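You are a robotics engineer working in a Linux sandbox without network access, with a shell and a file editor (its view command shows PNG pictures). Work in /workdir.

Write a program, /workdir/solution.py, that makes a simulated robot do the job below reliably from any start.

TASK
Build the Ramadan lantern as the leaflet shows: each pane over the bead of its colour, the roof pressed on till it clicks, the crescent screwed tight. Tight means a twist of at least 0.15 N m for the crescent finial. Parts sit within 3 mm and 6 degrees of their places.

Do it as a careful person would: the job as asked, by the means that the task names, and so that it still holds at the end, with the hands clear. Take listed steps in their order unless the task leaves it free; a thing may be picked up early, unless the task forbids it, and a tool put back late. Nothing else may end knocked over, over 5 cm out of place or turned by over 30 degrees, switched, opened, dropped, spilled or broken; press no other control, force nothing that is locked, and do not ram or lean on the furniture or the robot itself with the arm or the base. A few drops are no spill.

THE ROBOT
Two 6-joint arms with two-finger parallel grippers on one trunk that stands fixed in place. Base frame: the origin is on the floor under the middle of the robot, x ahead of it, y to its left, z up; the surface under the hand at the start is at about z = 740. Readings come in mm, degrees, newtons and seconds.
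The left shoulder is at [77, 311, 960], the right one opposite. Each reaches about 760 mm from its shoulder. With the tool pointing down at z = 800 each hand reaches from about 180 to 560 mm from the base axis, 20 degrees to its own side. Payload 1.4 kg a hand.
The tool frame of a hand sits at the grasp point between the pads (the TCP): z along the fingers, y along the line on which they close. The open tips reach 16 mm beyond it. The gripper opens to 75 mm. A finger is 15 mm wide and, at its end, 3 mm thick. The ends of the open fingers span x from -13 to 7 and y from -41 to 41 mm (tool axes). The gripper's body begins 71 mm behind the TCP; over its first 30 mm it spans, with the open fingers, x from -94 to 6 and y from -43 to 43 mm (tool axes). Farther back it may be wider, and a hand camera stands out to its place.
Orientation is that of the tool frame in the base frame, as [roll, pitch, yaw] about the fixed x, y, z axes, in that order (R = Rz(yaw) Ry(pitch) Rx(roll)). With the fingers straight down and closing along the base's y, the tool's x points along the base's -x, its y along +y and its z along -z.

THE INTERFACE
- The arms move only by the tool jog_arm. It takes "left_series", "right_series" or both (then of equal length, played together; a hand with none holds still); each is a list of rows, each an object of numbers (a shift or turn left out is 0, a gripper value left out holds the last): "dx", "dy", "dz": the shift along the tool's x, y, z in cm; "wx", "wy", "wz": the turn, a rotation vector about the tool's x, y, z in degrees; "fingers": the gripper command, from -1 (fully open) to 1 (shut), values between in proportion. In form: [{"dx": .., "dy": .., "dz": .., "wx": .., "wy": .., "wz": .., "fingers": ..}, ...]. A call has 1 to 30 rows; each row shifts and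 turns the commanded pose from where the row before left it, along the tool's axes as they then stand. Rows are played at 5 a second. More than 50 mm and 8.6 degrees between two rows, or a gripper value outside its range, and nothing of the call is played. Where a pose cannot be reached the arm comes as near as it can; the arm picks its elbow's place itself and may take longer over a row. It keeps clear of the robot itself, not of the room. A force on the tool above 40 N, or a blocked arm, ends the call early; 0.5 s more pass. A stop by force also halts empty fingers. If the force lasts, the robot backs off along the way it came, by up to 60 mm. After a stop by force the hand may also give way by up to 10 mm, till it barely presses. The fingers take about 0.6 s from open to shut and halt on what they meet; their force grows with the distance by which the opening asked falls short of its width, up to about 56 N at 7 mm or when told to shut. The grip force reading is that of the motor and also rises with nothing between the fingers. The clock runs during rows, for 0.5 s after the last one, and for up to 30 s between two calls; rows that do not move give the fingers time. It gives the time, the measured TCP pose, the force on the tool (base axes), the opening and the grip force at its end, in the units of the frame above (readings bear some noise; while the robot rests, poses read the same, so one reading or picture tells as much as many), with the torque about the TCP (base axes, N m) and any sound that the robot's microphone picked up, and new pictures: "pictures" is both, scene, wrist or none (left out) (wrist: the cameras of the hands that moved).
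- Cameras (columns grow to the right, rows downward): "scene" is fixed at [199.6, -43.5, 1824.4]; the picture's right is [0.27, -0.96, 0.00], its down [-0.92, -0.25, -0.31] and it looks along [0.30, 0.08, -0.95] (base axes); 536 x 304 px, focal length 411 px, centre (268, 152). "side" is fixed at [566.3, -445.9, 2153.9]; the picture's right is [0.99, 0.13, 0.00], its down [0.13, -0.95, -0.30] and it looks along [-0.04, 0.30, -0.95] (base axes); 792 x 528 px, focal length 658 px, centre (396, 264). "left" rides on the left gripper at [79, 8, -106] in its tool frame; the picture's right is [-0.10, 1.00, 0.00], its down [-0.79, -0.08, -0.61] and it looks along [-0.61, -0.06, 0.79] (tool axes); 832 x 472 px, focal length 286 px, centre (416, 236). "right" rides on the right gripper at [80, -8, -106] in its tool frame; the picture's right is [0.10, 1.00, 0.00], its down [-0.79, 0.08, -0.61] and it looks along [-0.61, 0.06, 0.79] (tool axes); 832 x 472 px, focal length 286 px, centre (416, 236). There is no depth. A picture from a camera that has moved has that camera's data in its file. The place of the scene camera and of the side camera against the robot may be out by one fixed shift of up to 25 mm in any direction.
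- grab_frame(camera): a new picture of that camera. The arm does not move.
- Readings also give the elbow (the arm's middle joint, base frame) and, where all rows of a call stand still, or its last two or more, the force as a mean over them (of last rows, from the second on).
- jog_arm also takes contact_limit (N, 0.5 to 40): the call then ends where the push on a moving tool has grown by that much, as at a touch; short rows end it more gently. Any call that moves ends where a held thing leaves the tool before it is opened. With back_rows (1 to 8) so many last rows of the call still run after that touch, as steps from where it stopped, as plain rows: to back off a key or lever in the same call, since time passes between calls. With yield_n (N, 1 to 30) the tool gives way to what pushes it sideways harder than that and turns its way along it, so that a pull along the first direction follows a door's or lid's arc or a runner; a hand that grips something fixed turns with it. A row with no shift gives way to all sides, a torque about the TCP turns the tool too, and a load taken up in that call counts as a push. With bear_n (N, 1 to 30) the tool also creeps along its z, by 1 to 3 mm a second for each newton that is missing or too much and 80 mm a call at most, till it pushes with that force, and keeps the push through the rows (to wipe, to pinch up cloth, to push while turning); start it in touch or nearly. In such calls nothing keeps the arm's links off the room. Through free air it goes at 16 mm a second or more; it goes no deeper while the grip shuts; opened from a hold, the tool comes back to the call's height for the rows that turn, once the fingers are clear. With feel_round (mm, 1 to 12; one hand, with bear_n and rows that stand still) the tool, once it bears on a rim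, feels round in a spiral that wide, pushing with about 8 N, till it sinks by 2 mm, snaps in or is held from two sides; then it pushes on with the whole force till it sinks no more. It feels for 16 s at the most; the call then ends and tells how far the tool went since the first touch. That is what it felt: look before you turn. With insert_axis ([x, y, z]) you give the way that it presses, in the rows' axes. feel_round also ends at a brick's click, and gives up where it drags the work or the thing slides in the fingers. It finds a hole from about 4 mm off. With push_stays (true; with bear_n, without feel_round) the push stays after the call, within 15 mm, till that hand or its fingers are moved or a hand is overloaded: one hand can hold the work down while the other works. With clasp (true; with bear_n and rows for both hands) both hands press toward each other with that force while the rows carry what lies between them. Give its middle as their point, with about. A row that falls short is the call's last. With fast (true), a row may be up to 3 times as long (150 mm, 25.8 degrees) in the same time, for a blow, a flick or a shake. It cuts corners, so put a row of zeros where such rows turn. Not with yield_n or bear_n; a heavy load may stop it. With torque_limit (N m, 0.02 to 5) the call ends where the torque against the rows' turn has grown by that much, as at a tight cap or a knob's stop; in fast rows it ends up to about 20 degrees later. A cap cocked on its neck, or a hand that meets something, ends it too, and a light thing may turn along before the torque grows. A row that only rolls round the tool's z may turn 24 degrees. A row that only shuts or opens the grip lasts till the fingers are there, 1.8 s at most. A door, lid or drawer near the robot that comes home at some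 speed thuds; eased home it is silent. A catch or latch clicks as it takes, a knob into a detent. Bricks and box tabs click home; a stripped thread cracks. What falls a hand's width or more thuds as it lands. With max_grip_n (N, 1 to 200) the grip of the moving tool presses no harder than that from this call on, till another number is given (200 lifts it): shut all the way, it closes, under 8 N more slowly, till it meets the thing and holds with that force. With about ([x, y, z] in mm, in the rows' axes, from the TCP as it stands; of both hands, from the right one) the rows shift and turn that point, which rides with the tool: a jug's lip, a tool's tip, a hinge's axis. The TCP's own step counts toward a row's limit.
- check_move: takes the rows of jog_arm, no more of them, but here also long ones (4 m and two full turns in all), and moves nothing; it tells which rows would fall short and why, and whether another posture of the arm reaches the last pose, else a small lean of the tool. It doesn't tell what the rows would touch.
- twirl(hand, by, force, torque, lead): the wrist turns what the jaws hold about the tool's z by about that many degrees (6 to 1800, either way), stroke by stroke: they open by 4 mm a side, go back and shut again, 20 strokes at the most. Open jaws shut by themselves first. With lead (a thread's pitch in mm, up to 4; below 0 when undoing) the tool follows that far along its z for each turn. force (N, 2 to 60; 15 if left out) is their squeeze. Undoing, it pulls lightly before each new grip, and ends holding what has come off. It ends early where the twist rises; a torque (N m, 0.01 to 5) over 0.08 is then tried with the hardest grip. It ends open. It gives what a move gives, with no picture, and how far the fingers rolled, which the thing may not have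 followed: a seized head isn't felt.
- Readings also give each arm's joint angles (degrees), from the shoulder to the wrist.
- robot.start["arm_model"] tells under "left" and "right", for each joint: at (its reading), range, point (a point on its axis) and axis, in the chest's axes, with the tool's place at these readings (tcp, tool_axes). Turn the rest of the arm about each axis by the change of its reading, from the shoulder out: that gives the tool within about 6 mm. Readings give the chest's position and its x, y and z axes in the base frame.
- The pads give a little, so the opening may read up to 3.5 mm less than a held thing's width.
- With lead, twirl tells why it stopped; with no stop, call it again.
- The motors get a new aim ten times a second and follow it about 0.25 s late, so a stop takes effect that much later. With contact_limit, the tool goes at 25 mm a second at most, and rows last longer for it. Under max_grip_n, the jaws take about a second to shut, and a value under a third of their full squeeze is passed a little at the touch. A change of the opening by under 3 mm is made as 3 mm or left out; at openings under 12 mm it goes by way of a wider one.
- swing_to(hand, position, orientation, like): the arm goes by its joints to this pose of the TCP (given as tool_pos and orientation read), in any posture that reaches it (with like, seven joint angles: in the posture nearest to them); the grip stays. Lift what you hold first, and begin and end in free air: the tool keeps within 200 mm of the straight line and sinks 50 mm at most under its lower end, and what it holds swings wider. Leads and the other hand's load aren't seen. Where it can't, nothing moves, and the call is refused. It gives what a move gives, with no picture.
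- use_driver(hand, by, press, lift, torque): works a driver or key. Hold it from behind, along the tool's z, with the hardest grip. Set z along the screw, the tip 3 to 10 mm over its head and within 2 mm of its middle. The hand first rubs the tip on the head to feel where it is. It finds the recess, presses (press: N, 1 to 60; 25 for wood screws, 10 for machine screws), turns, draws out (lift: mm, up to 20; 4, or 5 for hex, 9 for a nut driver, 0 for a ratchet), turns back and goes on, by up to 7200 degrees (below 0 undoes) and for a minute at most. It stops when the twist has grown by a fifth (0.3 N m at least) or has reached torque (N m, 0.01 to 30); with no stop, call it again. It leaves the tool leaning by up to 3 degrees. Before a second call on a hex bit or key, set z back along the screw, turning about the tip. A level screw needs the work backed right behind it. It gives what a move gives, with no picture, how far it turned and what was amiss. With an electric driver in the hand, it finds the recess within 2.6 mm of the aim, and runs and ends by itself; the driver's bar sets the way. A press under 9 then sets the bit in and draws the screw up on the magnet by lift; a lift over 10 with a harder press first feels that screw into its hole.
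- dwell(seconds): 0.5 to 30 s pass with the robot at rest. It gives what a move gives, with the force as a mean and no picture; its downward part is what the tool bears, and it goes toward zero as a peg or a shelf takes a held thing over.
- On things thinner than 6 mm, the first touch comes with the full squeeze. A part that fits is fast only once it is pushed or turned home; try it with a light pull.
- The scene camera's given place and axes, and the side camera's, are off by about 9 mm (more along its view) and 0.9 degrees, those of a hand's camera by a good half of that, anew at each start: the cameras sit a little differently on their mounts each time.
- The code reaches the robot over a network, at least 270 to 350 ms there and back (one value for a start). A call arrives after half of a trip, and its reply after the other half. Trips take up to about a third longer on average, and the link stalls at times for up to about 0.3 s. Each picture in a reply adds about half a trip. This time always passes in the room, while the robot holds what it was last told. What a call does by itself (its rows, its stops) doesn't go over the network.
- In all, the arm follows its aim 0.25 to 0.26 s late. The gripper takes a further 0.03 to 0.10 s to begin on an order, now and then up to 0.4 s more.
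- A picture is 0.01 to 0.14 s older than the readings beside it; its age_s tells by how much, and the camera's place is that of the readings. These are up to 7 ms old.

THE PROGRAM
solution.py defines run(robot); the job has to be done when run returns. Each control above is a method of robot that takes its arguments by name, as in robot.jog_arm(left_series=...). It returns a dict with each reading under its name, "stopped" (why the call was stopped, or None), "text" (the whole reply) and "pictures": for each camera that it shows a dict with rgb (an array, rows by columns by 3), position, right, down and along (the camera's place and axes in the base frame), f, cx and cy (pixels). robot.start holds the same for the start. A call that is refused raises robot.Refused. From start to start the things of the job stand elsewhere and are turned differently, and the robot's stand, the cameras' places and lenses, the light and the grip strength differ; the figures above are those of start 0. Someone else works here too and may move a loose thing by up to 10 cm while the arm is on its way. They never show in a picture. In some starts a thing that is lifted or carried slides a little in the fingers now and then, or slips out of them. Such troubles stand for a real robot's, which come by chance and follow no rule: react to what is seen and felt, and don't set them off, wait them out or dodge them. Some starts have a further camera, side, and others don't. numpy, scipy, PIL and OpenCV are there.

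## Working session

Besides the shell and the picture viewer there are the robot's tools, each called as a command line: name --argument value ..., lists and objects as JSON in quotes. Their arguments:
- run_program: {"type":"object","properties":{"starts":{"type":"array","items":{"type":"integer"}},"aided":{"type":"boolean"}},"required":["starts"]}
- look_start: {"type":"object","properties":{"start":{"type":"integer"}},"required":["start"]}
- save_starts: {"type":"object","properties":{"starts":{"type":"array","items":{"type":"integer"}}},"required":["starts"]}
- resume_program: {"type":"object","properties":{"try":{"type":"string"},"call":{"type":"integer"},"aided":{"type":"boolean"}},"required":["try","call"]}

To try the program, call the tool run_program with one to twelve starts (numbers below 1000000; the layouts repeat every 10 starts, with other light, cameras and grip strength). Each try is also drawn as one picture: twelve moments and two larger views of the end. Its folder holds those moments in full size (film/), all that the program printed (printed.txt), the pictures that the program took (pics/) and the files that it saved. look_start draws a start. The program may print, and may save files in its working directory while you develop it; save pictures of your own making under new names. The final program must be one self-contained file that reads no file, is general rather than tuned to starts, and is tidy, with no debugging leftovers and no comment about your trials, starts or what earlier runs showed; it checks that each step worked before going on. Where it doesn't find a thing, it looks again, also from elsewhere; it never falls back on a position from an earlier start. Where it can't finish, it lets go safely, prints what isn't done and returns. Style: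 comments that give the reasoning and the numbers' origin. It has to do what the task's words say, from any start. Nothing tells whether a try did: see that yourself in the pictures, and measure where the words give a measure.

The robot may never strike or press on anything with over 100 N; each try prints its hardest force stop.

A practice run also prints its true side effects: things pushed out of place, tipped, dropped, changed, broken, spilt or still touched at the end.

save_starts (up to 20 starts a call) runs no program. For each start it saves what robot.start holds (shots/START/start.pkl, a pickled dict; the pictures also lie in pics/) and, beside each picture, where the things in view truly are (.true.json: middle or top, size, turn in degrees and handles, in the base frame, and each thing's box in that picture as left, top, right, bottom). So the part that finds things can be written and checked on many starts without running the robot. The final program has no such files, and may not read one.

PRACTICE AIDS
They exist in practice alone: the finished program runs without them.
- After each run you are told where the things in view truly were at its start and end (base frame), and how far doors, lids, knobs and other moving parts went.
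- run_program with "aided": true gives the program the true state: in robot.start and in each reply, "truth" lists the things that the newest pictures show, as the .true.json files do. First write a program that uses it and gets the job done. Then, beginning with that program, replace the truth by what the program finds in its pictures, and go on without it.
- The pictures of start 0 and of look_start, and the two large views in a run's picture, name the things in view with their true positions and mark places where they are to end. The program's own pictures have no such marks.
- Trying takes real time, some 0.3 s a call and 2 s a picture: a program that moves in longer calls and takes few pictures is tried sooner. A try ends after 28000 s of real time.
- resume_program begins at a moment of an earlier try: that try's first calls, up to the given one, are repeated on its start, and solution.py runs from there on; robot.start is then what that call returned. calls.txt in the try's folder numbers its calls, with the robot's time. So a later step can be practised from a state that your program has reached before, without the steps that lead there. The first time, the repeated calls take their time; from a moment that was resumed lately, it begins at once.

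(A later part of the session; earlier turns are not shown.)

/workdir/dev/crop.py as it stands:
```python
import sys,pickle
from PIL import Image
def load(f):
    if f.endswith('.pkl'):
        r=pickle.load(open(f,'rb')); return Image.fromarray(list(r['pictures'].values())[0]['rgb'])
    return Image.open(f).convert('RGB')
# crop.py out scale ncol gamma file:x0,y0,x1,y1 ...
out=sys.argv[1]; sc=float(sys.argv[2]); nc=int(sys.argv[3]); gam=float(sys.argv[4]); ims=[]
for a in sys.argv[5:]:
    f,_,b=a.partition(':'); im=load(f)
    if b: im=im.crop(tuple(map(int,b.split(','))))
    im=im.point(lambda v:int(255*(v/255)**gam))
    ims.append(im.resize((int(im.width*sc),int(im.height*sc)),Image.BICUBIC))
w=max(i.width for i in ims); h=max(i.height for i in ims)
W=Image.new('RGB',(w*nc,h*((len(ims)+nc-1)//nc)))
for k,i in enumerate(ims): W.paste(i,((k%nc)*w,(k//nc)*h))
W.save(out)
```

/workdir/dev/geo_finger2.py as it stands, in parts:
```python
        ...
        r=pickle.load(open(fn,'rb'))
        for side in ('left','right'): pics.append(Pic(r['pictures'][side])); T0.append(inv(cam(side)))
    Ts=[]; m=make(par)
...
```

View /workdir/pics/a.png

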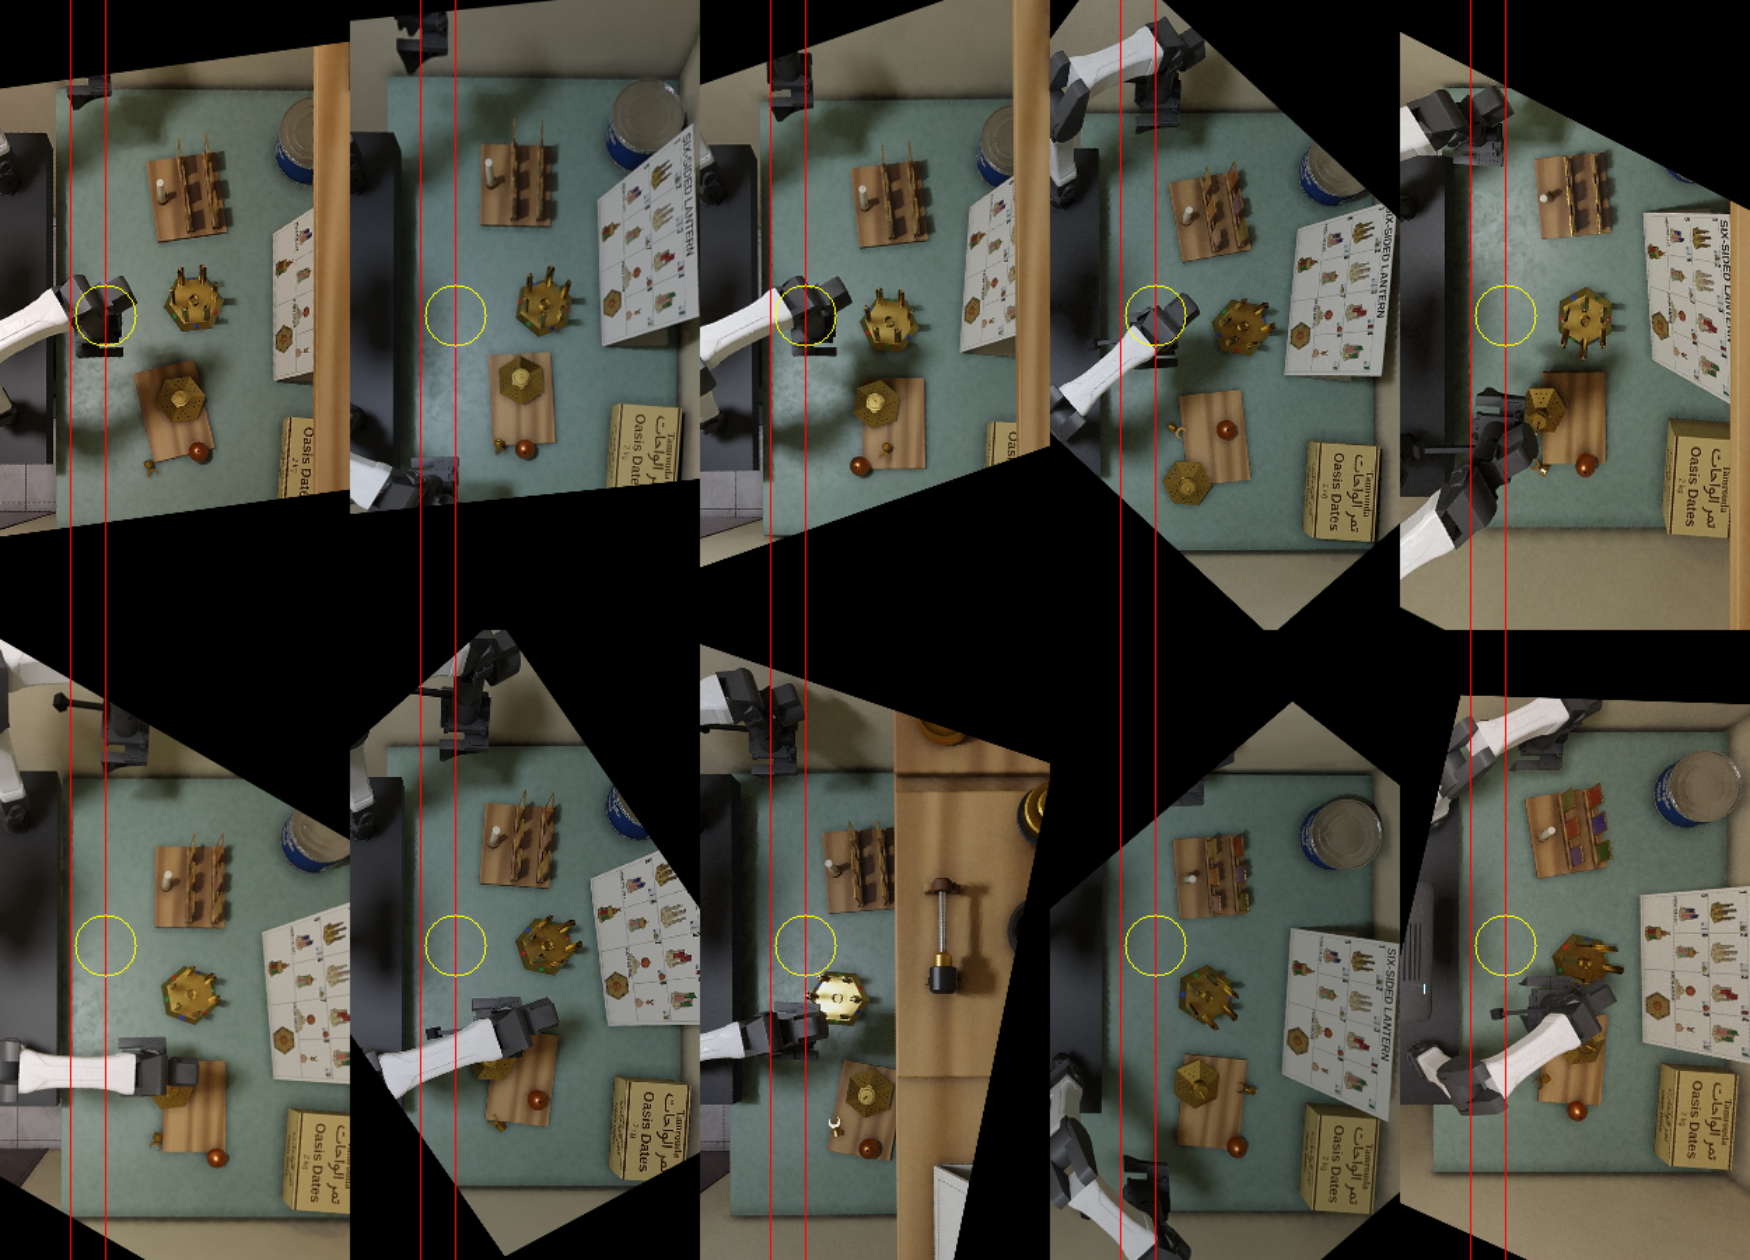

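```bash
mkdir -p /workdir/dev/src; cd /workdir/dev/src; cat > a_geometry.py <<'E'
"""Builds the Ramadan lantern in the leaflet's order: candle, panes, roof, dome, crescent.

The arms are soft and their readings are some degrees off, while the fits are a millimetre or two.
So every part is measured by fitting its edges to a wrist picture, both where it lies and again in
the fingers, and is then moved against the lantern as that same picture shows it.

Lengths are in mm, angles in degrees, forces in N. A pose is a 4 x 4 matrix in the base frame.
"""
import math
from collections import namedtuple

import cv2
import numpy as np
from scipy.optimize import least_squares
from scipy.spatial import ConvexHull

TABLE = 740.0  # the top's height, from the task
UP = np.array([0.0, 0.0, 1.0])


class Failed(Exception):
    """A step did not work and cannot be put right where it was noticed."""


# ---------------------------------------------------------------- geometry

def norm(v):
    return float(np.linalg.norm(v))


def unit(v):
    return np.asarray(v, float) / norm(v)


def shift(*p):
    T = np.eye(4)
    T[:len(p), 3] = p
    return T


def turn(*rotation_vector):
    T = np.eye(4)
    T[:3, :3] = cv2.Rodrigues(np.radians(np.array(rotation_vector, float)))[0]
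    return T


def rx(a):
    return turn(a, 0, 0)


def ry(a):
    return turn(0, a, 0)


def rz(a):
    return turn(0, 0, a)


def axes(x, y, z, origin):
    return np.r_[np.c_[x, y, z, origin], [[0, 0, 0, 1.0]]]


def inverse(T):
    return axes(*T[:3, :3], -T[:3, :3].T @ T[:3, 3])


def apply(T, points):
    return np.asarray(points, float) @ T[:3, :3].T + T[:3, 3]


def step(x):
    """The pose for a shift and a rotation vector; the inverse of amounts()."""
    return shift(*x[:3]) @ turn(*x[3:])


def amounts(T):
    return np.r_[T[:3, 3], np.degrees(cv2.Rodrigues(T[:3, :3].copy())[0].ravel())]


def heading(v):
    return math.degrees(math.atan2(v[1], v[0]))


def angle(a, b):
    return math.degrees(math.acos(np.clip(unit(a) @ unit(b), -1, 1)))


def wrap(a, period=360):
    return (a + period / 2) % period - period / 2


def swing(a, b):
    """The least turn that takes direction a to direction b."""
    across = np.cross(a, b)
    return turn(*across * angle(a, b) / max(norm(across), 1e-9))


def about(point, T):
    """The turn T made about a point."""
    return shift(*point) @ T @ shift(*-np.asarray(point))
E
cat > b_shapes.py <<'E'


# ---------------------------------------------------------------- shapes

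class Shape:
    """A rigid thing: points along its edges, and the convex solids that can hide them."""

    def __init__(self, name, height):
        self.name = name
        self.middle = np.array([0, 0, height / 2])
        self.marks = np.zeros((0, 4, 3))  # point, direction, normals of the two faces that meet there
        self.limbs = np.zeros((0, 4))     # radius, height and slope of a turned surface
        self.solids = []

    def mark(self, point, direction, faces=np.zeros((2, 3))):
        self.marks = np.r_[self.marks, [[point, unit(direction), *faces]]]

    def line(self, a, b, count, T=np.eye(4)):
        a, b = apply(T, [a, b])
        for f in (np.arange(count) + 0.5) / count:
            self.mark(a + f * (b - a), b - a)

    def circle(self, radius, z, count, T=np.eye(4)):
        for a in np.arange(count) * 360 / count:
            self.mark(apply(T @ rz(a), [radius, 0, z]), (T @ rz(a))[:3, 1])

    def solid(self, corners, T=np.eye(4)):
        planes = ConvexHull(apply(T, corners)).equations
        self.solids.append(planes[np.unique(planes.round(3), axis=0, return_index=True)[1]])

    def box(self, xs, ys, zs):
        self.solid([(x, y, z) for x in xs for y in ys for z in zs])

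    def turned(self, profile, count):
        """A convex body of revolution from (radius, height) pairs; its outline depends on the eye."""
        for a, b in zip(np.array(profile, float), np.array(profile[1:], float)):
            along = [[*(a + f * (b - a)), *unit(b - a)] for f in (np.arange(count) + 0.5) / count]
            self.limbs = np.r_[self.limbs, along]
        self.solid([apply(rz(a), [r, 0, z]) for a in range(0, 360, 20) for r, z in profile])

    def edges(self, eye):
        """Points and directions of the edges that face an eye given in the thing's own axes."""
        facing = np.einsum('nkj,nj->nk', self.marks[:, 2:], eye - self.marks[:, 0]).max(1) >= 0
        points, directions = [self.marks[facing, 0]], [self.marks[facing, 1]]
        r, z, dr, dz = self.limbs.T
        grazing = (r + dr / dz * (eye[2] - z)) / max(norm(eye[:2]), 1e-6)
        r, z, dr, dz, grazing = (v[abs(grazing) < 1] for v in (r, z, dr, dz, grazing))
        for side in (1, -1):
            a = math.atan2(eye[1], eye[0]) + side * np.arccos(grazing)
            points.append(np.c_[r * np.cos(a), r * np.sin(a), z])
            directions.append(np.c_[dr * np.cos(a), dr * np.sin(a), dz])
        return np.concatenate(points), np.concatenate(directions)

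    def hides(self, eye, points, grow):
        """Which points lie behind the solids, these being grown by so much."""
        hidden = np.zeros(len(points), bool)
        for planes in self.solids:
            rate = (points - eye) @ planes[:, :3].T + 1e-9
            cross = (grow - planes[:, :3] @ eye - planes[:, 3]) / rate
            enter = np.where(rate < 0, cross, 0).max(1)
            hidden |= enter < np.minimum(np.where(rate > 0, cross, 1).min(1), 1)
        return hidden


# All sizes below were measured on the parts. Each part's origin is the middle of its underside.
# The six faces of the frame and of the roof look along y, turned by multiples of 60 degrees.
HEX = math.tan(math.pi / 6)  # half a side for each mm of apothem
FLOOR, POST_TOP, PANE_APOTHEM = 24.0, 128.0, 52.0
PANE_HEIGHT, CANDLE_HEIGHT, DOME_HEIGHT = 102.0, 78.0, 42.0
ROOF_STEP, STUD_TIP = 61.3, 112.0


def frame_shape():
    s = Shape('frame', POST_TOP)
    s.solid([apply(rz(60 * k), [a * HEX, a, z]) for k in range(6) for a, z in ((75, 0), (75, 6), (60, FLOOR))])
    for k in range(6):
        face = rz(60 * k)
        for a, z, count in ((75, 0, 14), (75, 6, 14), (60, FLOOR, 10)):
            s.line([-a * HEX, a, z], [a * HEX, a, z], count, face)
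        s.line([75 * HEX, 75, 6], [60 * HEX, 60, FLOOR], 4, face)
        s.line([57 * HEX, 57, FLOOR], [57 * HEX, 57, POST_TOP], 14, face)
        for side in (1, -1):
            # A post holds a pane between two lips, whose tops slope inward to lead it in.
            for back, groove in ((57, 54.5), (47, 49.5)):
                lip = ((back, FLOOR), (back, POST_TOP), (0.8 * back + 0.2 * groove, POST_TOP),
                       (groove, POST_TOP - 6), (groove, FLOOR))
                s.solid([(side * x, a, z) for a, z in lip for x in (21, a * HEX)], face)
                s.line([side * 21, back, FLOOR], [side * 21, back, POST_TOP], 14, face)
                s.line([side * 21, back, POST_TOP], [side * back * HEX, back, POST_TOP], 4, face)
            s.solid([(side * x, a, z) for a in (49.5, 54.5) for x, z in
                     ((26.5, FLOOR), (26.5, POST_TOP - 6), (a * HEX, FLOOR), (a * HEX, POST_TOP))], face)
    s.turned([(14.3, FLOOR), (14.3, 46)], 4)
    for radius, z in ((14.3, FLOOR), (14.3, 46), (12.4, 46)):
        s.circle(radius, z, 16)
    return s


def roof_shape():
    s = Shape('roof', STUD_TIP)
    s.solid([apply(rz(60 * k), [a * HEX, a, z]) for k in range(6) for a, z in ((61, 0), (61, 10.7), (23.2, 38.7))])
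    for k in range(6):
        face = rz(60 * k)
        for z in (0, 10.7):
            s.line([-61 * HEX, 61, z], [61 * HEX, 61, z], 16, face)
        s.line([61 * HEX, 61, 0], [61 * HEX, 61, 10.7], 2, face)
        s.line([61 * HEX, 61, 10.7], [23.2 * HEX, 23.2, 38.7], 12, face)
        for a, z, row in ((50.7, 18.5, (-14, 0, 14)), (41.8, 25.1, (-7, 7)), (33.8, 31.1, (0,))):
            for x in row:
                s.circle(1.7, 0, 4, face @ shift(x, a, z) @ rx(-36.5))
    for radius, low, high in ((23.1, 38.7, 56), (19, 56, ROOF_STEP)):
        s.turned([(radius, low), (radius, high)], 4)
        s.circle(radius, high, 24)
    s.turned([(2.4, ROOF_STEP), (2.4, STUD_TIP - 1)], 14)
    return s


def dome_shape():
    s = Shape('dome', DOME_HEIGHT)
    s.turned([(23.8, 0), (26.9, 5), (27.7, 13), (28, 20.4), (24.2, 28), (17.6, 35), (8.8, DOME_HEIGHT)], 4)
    for radius, z, count in ((23.8, 0, 36), (28, 20.4, 40), (3.5, DOME_HEIGHT, 14)):
        s.circle(radius, z, count)
    return s


def finial_shape():
    s = Shape('finial', 54)
    s.turned([(12.2, 0), (12.2, 15)], 8)
    s.turned([(12.2, 15), (6.7, 20)], 3)
    s.turned([(6.7, 20), (2.9, 25)], 3)
    s.circle(12.2, 0, 28)
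    s.circle(12.2, 15, 28)
    # The crescent is a plate in the x-z plane, bounded by an outer and an inner arc.
    for y in (-1.6, 1.6):
        for radius, z, reach, outward in ((16, 39.6, 130, 1), (12.15, 44.3, 100, -1)):
            for a in np.radians(np.linspace(-reach, reach, 22)):
                ray = np.array([math.sin(a), 0, -math.cos(a)])
                s.mark(radius * ray + [0, y, z], [-ray[2], 0, ray[0]], [[0, y, 0], outward * ray])
    return s


def pane_shape():
    s = Shape('pane', PANE_HEIGHT)
    for y in (-2, 2):
        for x, outward in ((-26, -1), (26, 1), (-23.3, 1), (23.3, -1)):
            for z in np.linspace(5, PANE_HEIGHT - 5, 20):
                s.mark([x, y, z], UP, [[0, y, 0], [outward, 0, 0]])
        for z, outward in ((0, -1), (PANE_HEIGHT, 1), (2.7, 1), (PANE_HEIGHT - 2.7, -1)):
            for x in np.linspace(-21, 21, 14):
                s.mark([x, y, z], [1, 0, 0], [[0, y, 0], [0, 0, outward]])
    # Only the rim hides anything: the glass is clear enough to see edges through.
    for x in (-26, 23.3):
        s.box((x, x + 2.7), (-2, 2), (0, PANE_HEIGHT))
    for z in (0, PANE_HEIGHT - 2.7):
        s.box((-26, 26), (-2, 2), (z, z + 2.7))
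    return s


def candle_shape():
    s = Shape('candle', CANDLE_HEIGHT)
    s.turned([(10, 0), (10, CANDLE_HEIGHT)], 24)
    s.circle(10, 0, 24)
    s.circle(10, CANDLE_HEIGHT, 28)
    return s


def hand_shape(width):
    """The fingers' outlines as the hand's own camera sees them, and what of the hand blocks its view."""
    s = Shape('hand', 0)
    outline = ((-37.3, 0, -30), (-7.6, 0, 14.2), (5.6, 0, 15), (5.6, 2.7, 15), (8.1, 5.9, -14.8), (9.8, 18.7, -50))
    for side in (1, -1):
        finger = np.diag([1.0, side, 1, 1]) @ shift(0, width / 2)
        for a, b, count in zip(outline, outline[1:], (14, 4, 2, 10, 12)):
            s.line(a, b, count, finger)
        s.solid([*outline, (-7.6, 2.7, 14.2), (-64, 0, -70), (11, 0, -70), (11, 22, -70)], finger)
    s.box((-94, 12), (-60, 60), (-170, -64))
    return s


FRAME, ROOF, DOME, FINIAL = frame_shape(), roof_shape(), dome_shape(), finial_shape()
PANE, CANDLE = pane_shape(), candle_shape()
E
cat > c_vision.py <<'E'


# ---------------------------------------------------------------- vision

# score: the share of the expected edges that are there, 0 to 1; count: how many edge points were in view;
# info: the inverse covariance of the pose, for steps in the thing's own axes.
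Fit = namedtuple('Fit', 'pose score count info')
NO_FIT = Fit(None, 0.0, 0, None)


class View:
    """One wrist picture, with the camera's pose and the things known to stand in the way."""

    def __init__(self, picture, camera):
        self.rgb = picture['rgb']
        self.f = picture['f']
        self.centre = np.array([picture['cx'], picture['cy']]) - 0.5
        self.camera = camera
        self.blockers = []  # (shape, pose)
        # Logarithms make an edge as strong in shadow as in light; the offset keeps dark grain down.
        # Brass on wood differs more in hue than in brightness, so two colour channels join in.
        r, g, b = np.moveaxis(np.log(cv2.GaussianBlur(self.rgb.astype(np.float32), (0, 0), 0.6) + 18), 2, 0)
        self.tones = np.dstack([(r + g + b) / 3, 1.4 * (r - g), 1.2 * ((r + g) / 2 - b)])

    def pixels(self, local):
        return local[..., :2] / local[..., 2:] * self.f + self.centre

    def shows(self, points, others=()):
        """Which base-frame points are in the picture with nothing known in front of them."""
        local = apply(inverse(self.camera), points)
        u = self.pixels(local)
        shown = (local[:, 2] > 15) & (u > 2).all(1) & (u < np.array(self.rgb.shape[1::-1]) - 3).all(1)
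        for shape, T in (*self.blockers, *others):
            back = inverse(T)
            shown[shown] = ~shape.hides(apply(back, self.camera[:3, 3]), apply(back, points[shown]), 1.0)
        return shown

    def edges(self, shape, T, others=(), solid=True):
        """The visible edge points of a shape at pose T: own coordinates, pixels and pixel normals."""
        seen = inverse(self.camera) @ T
        eye = inverse(seen)[:3, 3]
        points, directions = shape.edges(eye)
        keep = self.shows(apply(T, points), others)
        if solid:
            keep[keep] = ~shape.hides(eye, points[keep], -0.25)
        points, directions = points[keep], directions[keep]
        u = self.pixels(apply(seen, points))
        run = self.pixels(apply(seen, points + 0.1 * directions)) - u
        return points, u, np.c_[-run[:, 1], run[:, 0]] / (np.linalg.norm(run, axis=1)[:, None] + 1e-9)

    def peaks(self, u, normals, reach):
        """The four strongest edges along each normal: offsets in pixels and strengths from 0 to 1."""
        offsets = np.arange(-reach - 1, reach + 1.01, 0.5)
        across = u[:, None] + offsets[:, None] * normals[:, None]
        profile = 0
        for along in (-1.5, 0, 1.5):
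            at = (across + along * normals[:, None, ::-1] * [1, -1]).astype(np.float32)
            profile = profile + cv2.remap(self.tones, at, None, cv2.INTER_CUBIC, borderMode=cv2.BORDER_REPLICATE) / 3
        slope = np.linalg.norm(profile[:, 2:] - profile[:, :-2], axis=2)
        before, here, after = slope[:, :-2], slope[:, 1:-1], slope[:, 2:]
        tops = np.where((here > before) & (here >= after), here, 0)
        best = np.argsort(-tops, 1)[:, :4]
        tops, before, here, after = (np.take_along_axis(v, best, 1) for v in (tops, before, here, after))
        between = 0.25 * (before - after) / np.minimum(before - 2 * here + after, -1e-6)
        return offsets[2:-2][best] + between, tops ** 2 / (tops ** 2 + 0.07 ** 2)  # grain stays under 0.07

    def fit(self, shape, guess, spread=4.0, doubt=(10, 10, 10, 4, 4, 4), others=(), solid=True):
        """Pulls a shape onto the picture's edges, first from spread pixels away, then from ever nearer.

        doubt is how far the guess may be out, as a step in the thing's own axes.
        """
        T, prior = guess, np.diag(1 / np.array(doubt, float) ** 2)
        for sigma in np.geomspace(spread, 0.9, 2 + int(2.2 * math.log(spread))):
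            points, u, normals = self.edges(shape, T, others, solid)
            if len(points) < 12:
                return NO_FIT
            offsets, strengths = self.peaks(u, normals, max(3, round(2.5 * sigma)))
            for _ in range(4):
                seen = inverse(self.camera) @ T
                local = apply(seen, points)
                gaps = offsets - ((self.pixels(local) - u) * normals).sum(1)[:, None]
                pull = strengths * np.exp(-0.5 * (gaps / sigma) ** 2)
                total = pull.sum(1)
                error, weight = (pull * gaps).sum(1) / (total + 1e-9), total / (total + 0.2)
                rate = np.c_[normals, -(normals * local[:, :2]).sum(1) / local[:, 2]]
                rate = rate * (self.f / local[:, 2:]) @ seen[:3, :3]
                # Neighbouring points err together, so each counts for a quarter.
                jacobian = np.c_[rate, np.radians(np.cross(points, rate))] / (2 * sigma)
                info = jacobian.T @ (jacobian * weight[:, None])
                drive = jacobian.T @ (weight * error) / (2 * sigma) - prior @ amounts(inverse(guess) @ T)
                T = T @ step(np.linalg.solve(info + prior, drive))
        return Fit(T, float(np.minimum(pull.max(1) / 0.8, 1).mean()), len(points), info)
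E
cat > d_arm.py <<'E'


# ---------------------------------------------------------------- one arm

# Link sizes from robot.start["arm_model"]: the shoulder stands 20 off the first axis, the forearm is
# bent by 13.76 degrees, and the TCP lies 44.5 beside the last axis.
SHOULDER_OUT, UPPER_ARM, FOREARM, FOREARM_BEND, WRIST, HAND, TCP_ASIDE = 20, 264, 252.2, 13.76, 74, 166.1, 44.5
# Friction leaves each joint about this far behind its command (degrees, command less reading at rest).
FRICTION = np.array([0.25, 0.48, 0.42, 0.33, 0.28, 0.26])
OPEN = 75.0


class Arm:
    """Moves one hand by its true pose.

    Joints here are heading, shoulder, elbow, wrist pitch, wrist yaw and roll, with the same signs for both arms.
    """

    def __init__(self, robot, side):
        self.robot, self.side = robot, side
        left = 1 if side == 'left' else -1
        self.base = np.array([60.6, 300.0 * left, 960.0])
        right, along = unit([-0.0975 * left, 0.995, 0]), unit([-0.609, -0.0597 * left, 0.791])
        self.mount = axes(right, np.cross(along, right), along, [79.5, 8 * left, -106.5])
        self.errors = np.zeros(9)  # see flex()
        self.droop = np.zeros(6)   # what gravity adds to the friction's lag
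        self.read(robot.start)
        self.aim = self.reading

    # -- kinematics

    def pose_of(self, q):
        T = shift(*self.base) @ rz(q[0]) @ shift(SHOULDER_OUT) @ ry(q[1]) @ shift(0, 0, UPPER_ARM)
        T = T @ ry(q[2] - FOREARM_BEND) @ shift(0, 0, FOREARM) @ ry(q[3] + FOREARM_BEND) @ shift(0, 0, WRIST)
        return T @ rx(-q[4]) @ rz(q[5]) @ shift(TCP_ASIDE, 0, HAND)

    def joints_of(self, T):
        """The joints for a tool pose, and the room left to the nearest limit (mm of stretch or degrees)."""
        wrist = apply(T, [-TCP_ASIDE, 0, -HAND]) - self.base
        local = rz(-heading(wrist)) @ T
        yaw = math.degrees(math.asin(np.clip(local[1, 2], -1, 1)))
        pitch = math.atan2(local[0, 2], local[2, 2]) % (2 * math.pi)
        out = norm(wrist[:2]) - SHOULDER_OUT - WRIST * math.sin(pitch)
        up = wrist[2] - WRIST * math.cos(pitch)
        bend = math.acos(np.clip((out ** 2 + up ** 2 - UPPER_ARM ** 2 - FOREARM ** 2) / (2 * UPPER_ARM * FOREARM), -1, 1))
        lean = math.atan2(out, up) - math.atan2(FOREARM * math.sin(bend), UPPER_ARM + FOREARM * math.cos(bend))
        shoulder, elbow, pitch = math.degrees(lean), math.degrees(bend) + FOREARM_BEND, math.degrees(pitch)
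        roll = heading((rx(yaw) @ ry(-pitch) @ local)[:, 0])
        q = np.array([heading(wrist), shoulder, elbow, pitch - shoulder - elbow, yaw, roll])
        stretch = UPPER_ARM + FOREARM - math.hypot(out, up)
        return q, min(stretch, *(np.array([120, 88, 170, 88, 88, 118]) - abs(q - [0, 30, 0, 0, 0, 0])))

    def flex(self, q, errors):
        """True less read joints: an offset each, and a give that grows with gravity's lever."""
        upper, fore, hand = np.sin(np.radians([q[1], q[1] + q[2] - FOREARM_BEND, q[1] + q[2] + q[3]]))
        levers = np.array([0.6 * upper + 0.45 * fore + 0.15 * hand, 0.75 * fore + 0.25 * hand, hand])
        return errors[:6] + np.r_[0, errors[6:] * (levers - 0.6), 0, 0]

    def true_pose(self, q, errors=None):
        return self.pose_of(q + self.flex(q, self.errors if errors is None else errors))

    def joints_for(self, T):
        """What the joints read when the tool truly stands at T."""
        q = self.joints_of(T)[0]
        return q - self.flex(q - self.flex(q, self.errors), self.errors)

    def room(self, T):
        if self.joints_of(T)[1] < -10:
            return self.joints_of(T)[1]
        return min(self.joints_of(T)[1], self.joints_of(self.pose_of(self.joints_for(T)))[1])

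    @property
    def tool(self):
        return self.true_pose(self.q)

    # -- talking to the robot

    def read(self, reply):
        roll, pitch, yaw = reply[self.side + '_orientation']
        self.reply = reply
        self.reading = shift(*reply[self.side + '_tool_pos']) @ rz(yaw) @ ry(pitch) @ rx(roll)
        self.q = self.joints_of(self.reading)[0]  # finer than the joint readings, which are rounded
        self.width = reply[self.side + '_width']

    def play(self, commands, width=None, **options):
        """Sends joint commands as rows, 30 to a call. Returns why the robot stopped them, or None."""
        for first in range(0, len(commands), 30):
            rows = []
            for q in commands[first:first + 30]:
                aim = self.pose_of(q)
                x = amounts(inverse(self.aim) @ aim) / [10, 10, 10, 1, 1, 1]
                rows.append(dict(zip(('dx', 'dy', 'dz', 'wx', 'wy', 'wz'), map(float, x))))
                self.aim = aim
            if width is not None:
                rows[0]['fingers'] = 1 - 2 * float(width) / OPEN
            last = first + 30 >= len(commands)
            sent = {name: value for name, value in options.items() if last or name != 'pictures'}
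            self.read(self.robot.jog_arm(**{self.side + '_series': rows}, **sent))
            stopped = self.reply['stopped']
            if stopped:
                if 'now the measured' in stopped:
                    self.aim = self.reading
                return stopped
        return None

    def follow(self, path, pace=1.0, **options):
        """Runs through a fine list of joint readings, leading each joint by its friction."""
        path = np.array([self.q, *path])
        poses = [self.pose_of(q) for q in path]
        moves = np.array([amounts(inverse(a) @ b) for a, b in zip(poses, poses[1:])])
        # A row takes 50 mm and 8.6 degrees at most; the rest is left for the lead.
        cost = np.maximum(np.linalg.norm(moves[:, :3], axis=1) / 36, np.linalg.norm(moves[:, 3:], axis=1) / 7)
        along = np.r_[0, np.cumsum(cost / pace + 1e-6)]
        # Half-speed rows at both ends keep the soft arm from swinging.
        speeds = np.r_[0.45, np.ones(max(0, math.ceil(along[-1] - 0.75))), 0.3]
        times = np.r_[0, np.cumsum(speeds)] / speeds.sum() * along[-1]
        rows = np.array([np.interp(times, along, joint) for joint in path.T]).T
        lead, commands = np.zeros(6), []
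        for before, after in zip(rows, rows[1:]):
            lead = np.where(abs(after - before) > 0.02, np.sign(after - before) * FRICTION, lead)
            commands.append(after + lead + self.droop)
        commands = self.bridge(commands[0]) + commands[1:] + [commands[-1]] * ('pictures' in options)
        stopped = self.play(commands, **options)
        if not stopped:
            missed = np.where(np.ptp(path, axis=0) > 1.5, path[-1] - self.q, 0)
            self.droop = np.clip(self.droop + 0.25 * np.clip(missed, -0.6, 0.6), -2, 2)
        return stopped

    def bridge(self, command):
        """Rows from the present command to this one."""
        now = self.joints_of(self.aim)[0]
        x = amounts(inverse(self.aim) @ self.pose_of(command))
        return list(np.linspace(now, command, 2 + int(max(norm(x[:3]) / 42, norm(x[3:]) / 7.5)))[1:])

    def go(self, *targets, **options):
        """Straight lines through true tool poses; the wrist turns by its joints, so it never winds up."""
        path, q = [], self.q
        for target in targets:
            if self.room(target) < 1:
                raise Failed('a pose is out of reach')
            start, end = self.true_pose(q)[:3, 3], self.joints_for(target)
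            for f in np.linspace(0, 1, 13)[1:]:
                plain = q + f * (end - q)
                T = self.true_pose(plain)
                T[:3, 3] = start + f * (target[:3, 3] - start)
                path.append(self.joints_for(T) if self.room(T) > 1 else plain)
            q = end
        return self.follow(path, **options)

    def hold(self, rows=1, **options):
        return self.play([self.joints_of(self.aim)[0]] * rows, **options)

    def view(self):
        """The newest picture from where the hand stands, taking one if the last reply had none."""
        if self.side not in (self.reply.get('pictures') or {}):
            self.reply['pictures'] = self.robot.grab_frame(camera=self.side)['pictures']
        view = View(self.reply['pictures'][self.side], self.tool @ self.mount)
        view.blockers.append((hand_shape(self.width), self.tool))
        return view

    def find_camera(self):
        """The camera sits up to a centimetre off its given place; the fingers in its picture tell where."""
        view, hand = self.view(), hand_shape(self.width)
        view.blockers = []
        starts = [shift(x, y, z) for x in (-4, 4) for y in (-5, 0, 5) for z in (-5, 5)]
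        fit = max((view.fit(hand, self.tool @ s, 8, (6, 6, 6, 0.4, 0.4, 0.4), solid=False) for s in starts),
                  key=lambda f: f.score)
        if fit.score > 0.7:
            self.mount = inverse(fit.pose) @ view.camera
        return fit
E
cat > ../lib.py <<'E'
import glob as _g, os as _o, pickle, time, sys
for _f in sorted(_g.glob('/workdir/dev/src/[a-e]_*.py')): exec(compile(open(_f).read(),_f,'exec'))
np.set_printoptions(precision=2,suppress=True,linewidth=200)
exec(open('/workdir/dev/tools.py').read())
E
cat > ../tools.py <<'E'

def overlay(view,things,box=None,sc=3,solid=True):
    E=[view.edges(s,T,solid=solid)[1:] for s,T in things]; U=np.concatenate([e[0] for e in E])
    if box is None: box=(*np.maximum(U.min(0)-15,0).astype(int),*(U.max(0)+15).astype(int)) if len(U) else (0,0,832,472)
    img=cv2.resize((255*(view.rgb[box[1]:box[3],box[0]:box[2]]/255.)**.7).astype(np.uint8),None,fx=sc,fy=sc,interpolation=cv2.INTER_CUBIC)
    for (u,n),col in zip(E,[(0,255,255),(255,0,255),(255,255,255),(0,255,0)]*9):
        for a,b in zip(u,n):
            q=(a-box[:2]+.5)*sc-.5; t=np.array([b[1],-b[0]])*1.5
            cv2.line(img,tuple(((q-t)*16).astype(int)),tuple(((q+t)*16).astype(int)),col,1,cv2.LINE_AA,4)
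    return img
def sheet(ims,nc,out):
    w=max(i.shape[1] for i in ims); h=max(i.shape[0] for i in ims); W=np.zeros((h*((len(ims)+nc-1)//nc),w*nc,3),np.uint8)
    for k,i in enumerate(ims): W[(k//nc)*h:(k//nc)*h+i.shape[0],(k%nc)*w:(k%nc)*w+i.shape[1]]=i
    cv2.imwrite(out,W[...,::-1])
class FakeRobot:
    def __init__(s,rep): s.start=rep
def arm_of(rep,side=None):
    if isinstance(rep,str): rep=pickle.load(open(rep,'rb'))
    return Arm(FakeRobot(rep),side or list(rep['pictures'])[0])
def truth(rep,name): return [t for t in rep.get('truth',[]) if name in t['name']]
def tpose(t): return shift(*t['centre'])@rz(t['yaw'])@rx(t['tilt'])@shift(0,0,-t['size'][2]/2)
def show(T): return '[%.1f %.1f %.1f | yaw %.1f tilt %.1f]'%(*T[:3,3],heading(T[:,0]),angle(T[:3,2],UP))
E
cd ..; cat > t1.py <<'E'
from lib import *
t=time.time(); ims=[]
a=arm_of('../runs/007_start27/pane0.pkl'); f=a.find_camera(); print(f.score,a.mount[:3,3],time.time()-t); M=a.mount
for k in (0,1,4,5):
    a=arm_of('../runs/007_start27/pane%d.pkl'%k); print(a.find_camera().score,a.mount[:3,3]); v=a.view(); th=[]
    for tr in truth(a.reply,' pane')+truth(a.reply,'candle'):
        S=CANDLE if 'candle' in tr['name'] else PANE; t=time.time()
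        f=max((v.fit(S,tpose(tr)@shift(*np.random.randn(3)*8),10,(15,15,15,3,3,3)) for i in range(20)),key=lambda f:f.score)
        if f.pose is not None: print(tr['name'],round(f.score,2),f.count,amounts(inverse(tpose(tr))@f.pose),round((time.time()-t)/20,3)); th.append((S,f.pose))
    ims.append(overlay(v,th,(240,0,680,290),2))
sheet(ims,2,'../pics/m.png')
E
python t1.py
```

```text
0.9853763742472972 [  79.32    3.15 -109.37] 0.16543030738830566
0.9853763742472972 [  79.32    3.15 -109.37]
red pane 0.83 202 [ 1.96 11.42 -4.58  2.77  0.23  0.54] 0.022
green pane 0.72 203 [-1.34  7.74 -1.21  3.17  1.21  2.4 ] 0.025
blue pane 0.82 202 [ 3.92  9.34  1.22  3.91 -1.26 -0.7 ] 0.024
red pane 0.81 143 [-1.96  5.65 13.27  0.46  0.5  -0.17] 0.02
green pane 0.82 123 [  7.14  29.09 -12.68   2.85  -0.2   -0.2 ] 0.017
blue pane 0.88 202 [-0.27 14.7   1.15  6.45  0.13 -0.55] 0.023
tall wax candle 0.99 89 [ 2.08  4.44  7.97  1.65  0.2  -0.  ] 0.014
0.9888699367891017 [  79.3     3.14 -109.54]
red pane 0.72 202 [-2.29 -0.99 -0.69 -1.94  1.93  1.73] 0.025
green pane 0.79 176 [ 0.67  3.25 -1.7   1.42  0.31  1.33] 0.019
blue pane 0.75 139 [ 6.23  7.55 -4.25  1.17 -0.2  -0.15] 0.021
red pane 0.83 202 [-1.44 10.45 -0.46  4.62  0.13  0.61] 0.027
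green pane 0.77 202 [12.02 19.6  -7.29  2.98 -1.37 -1.13] 0.021
blue pane 0.73 171 [ 4.11 14.61 -3.84  3.13 -1.16 -4.06] 0.018
tall wax candle 0.96 89 [ 2.94  3.83  6.74  1.32 -1.08  0.  ] 0.013
0.9727775034027943 [  79.3     3.32 -109.6 ]
red pane 0.76 203 [ 1.65 -1.02 -0.4  -2.29 -1.56  0.17] 0.023
green pane 0.78 112 [-1.72  2.01  0.65  0.61  0.35  0.66] 0.02
blue pane 0.75 202 [-1.2   7.25 -3.7   0.99  0.44  0.84] 0.025
red pane 0.75 202 [-14.2   12.98  -4.91   2.55   1.94   2.85] 0.024
green pane 0.87 202 [-3.12 14.99 -1.77  4.32  0.29  0.53] 0.027
blue pane 0.75 154 [-7.22 11.41  1.14  4.47  2.56  4.04] 0.023
tall wax candle 0.96 88 [-0.48  4.35  7.61  1.14  1.3   0.  ] 0.018
0.9779063086882411 [  79.47    3.23 -109.62]
red pane 0.63 144 [ 2.17  8.09 34.18 -1.85  0.63 -1.36] 0.024
green pane 0.72 124 [28.89  6.95 16.02  0.86  0.72 -0.54] 0.017
blue pane 0.8 101 [ 5.69 11.42 11.18  0.53 -0.86 -1.34] 0.019
red pane 0.89 60 [-0.37 -2.41 21.12 -0.07  0.02  0.1 ] 0.016
green pane 0.83 72 [-2.21 -8.57 27.08 -0.41  0.2  -0.44] 0.02
blue pane 0.66 126 [  2.27 -62.81  47.78   0.16   0.6   -0.48] 0.022
tall wax candle 0.8 90 [ 2.47  0.05 10.    1.31  0.03  0.01] 0.017
```

View /workdir/pics/m.png

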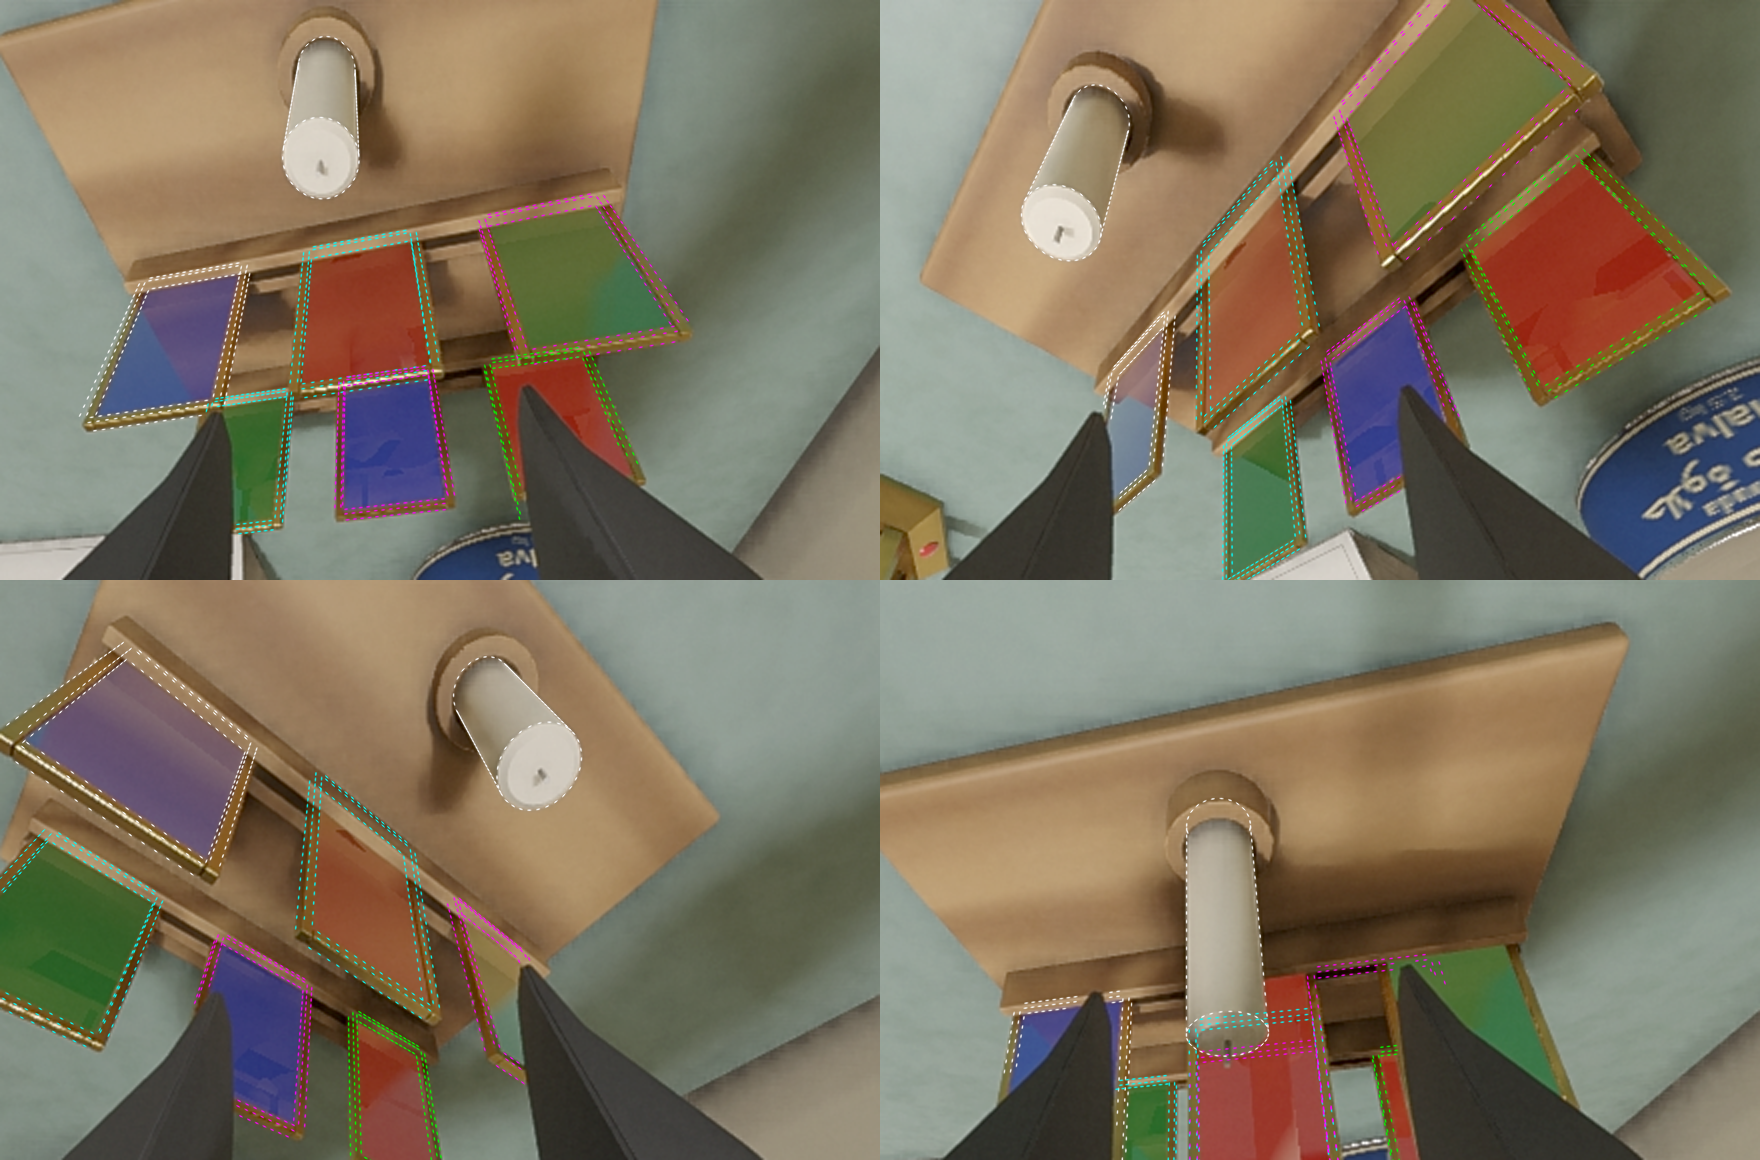

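```bash
cd /workdir; python dev/crop.py pics/a.png 5 2 0.7 runs/007_start27/pane1.pkl:470,0,640,170 runs/007_start27/pane4.pkl:228,20,398,190 runs/007_start27/pane5.pkl:360,170,530,340 runs/007_start27/pane2.pkl:470,70,640,240
```

```text
(no output)
```

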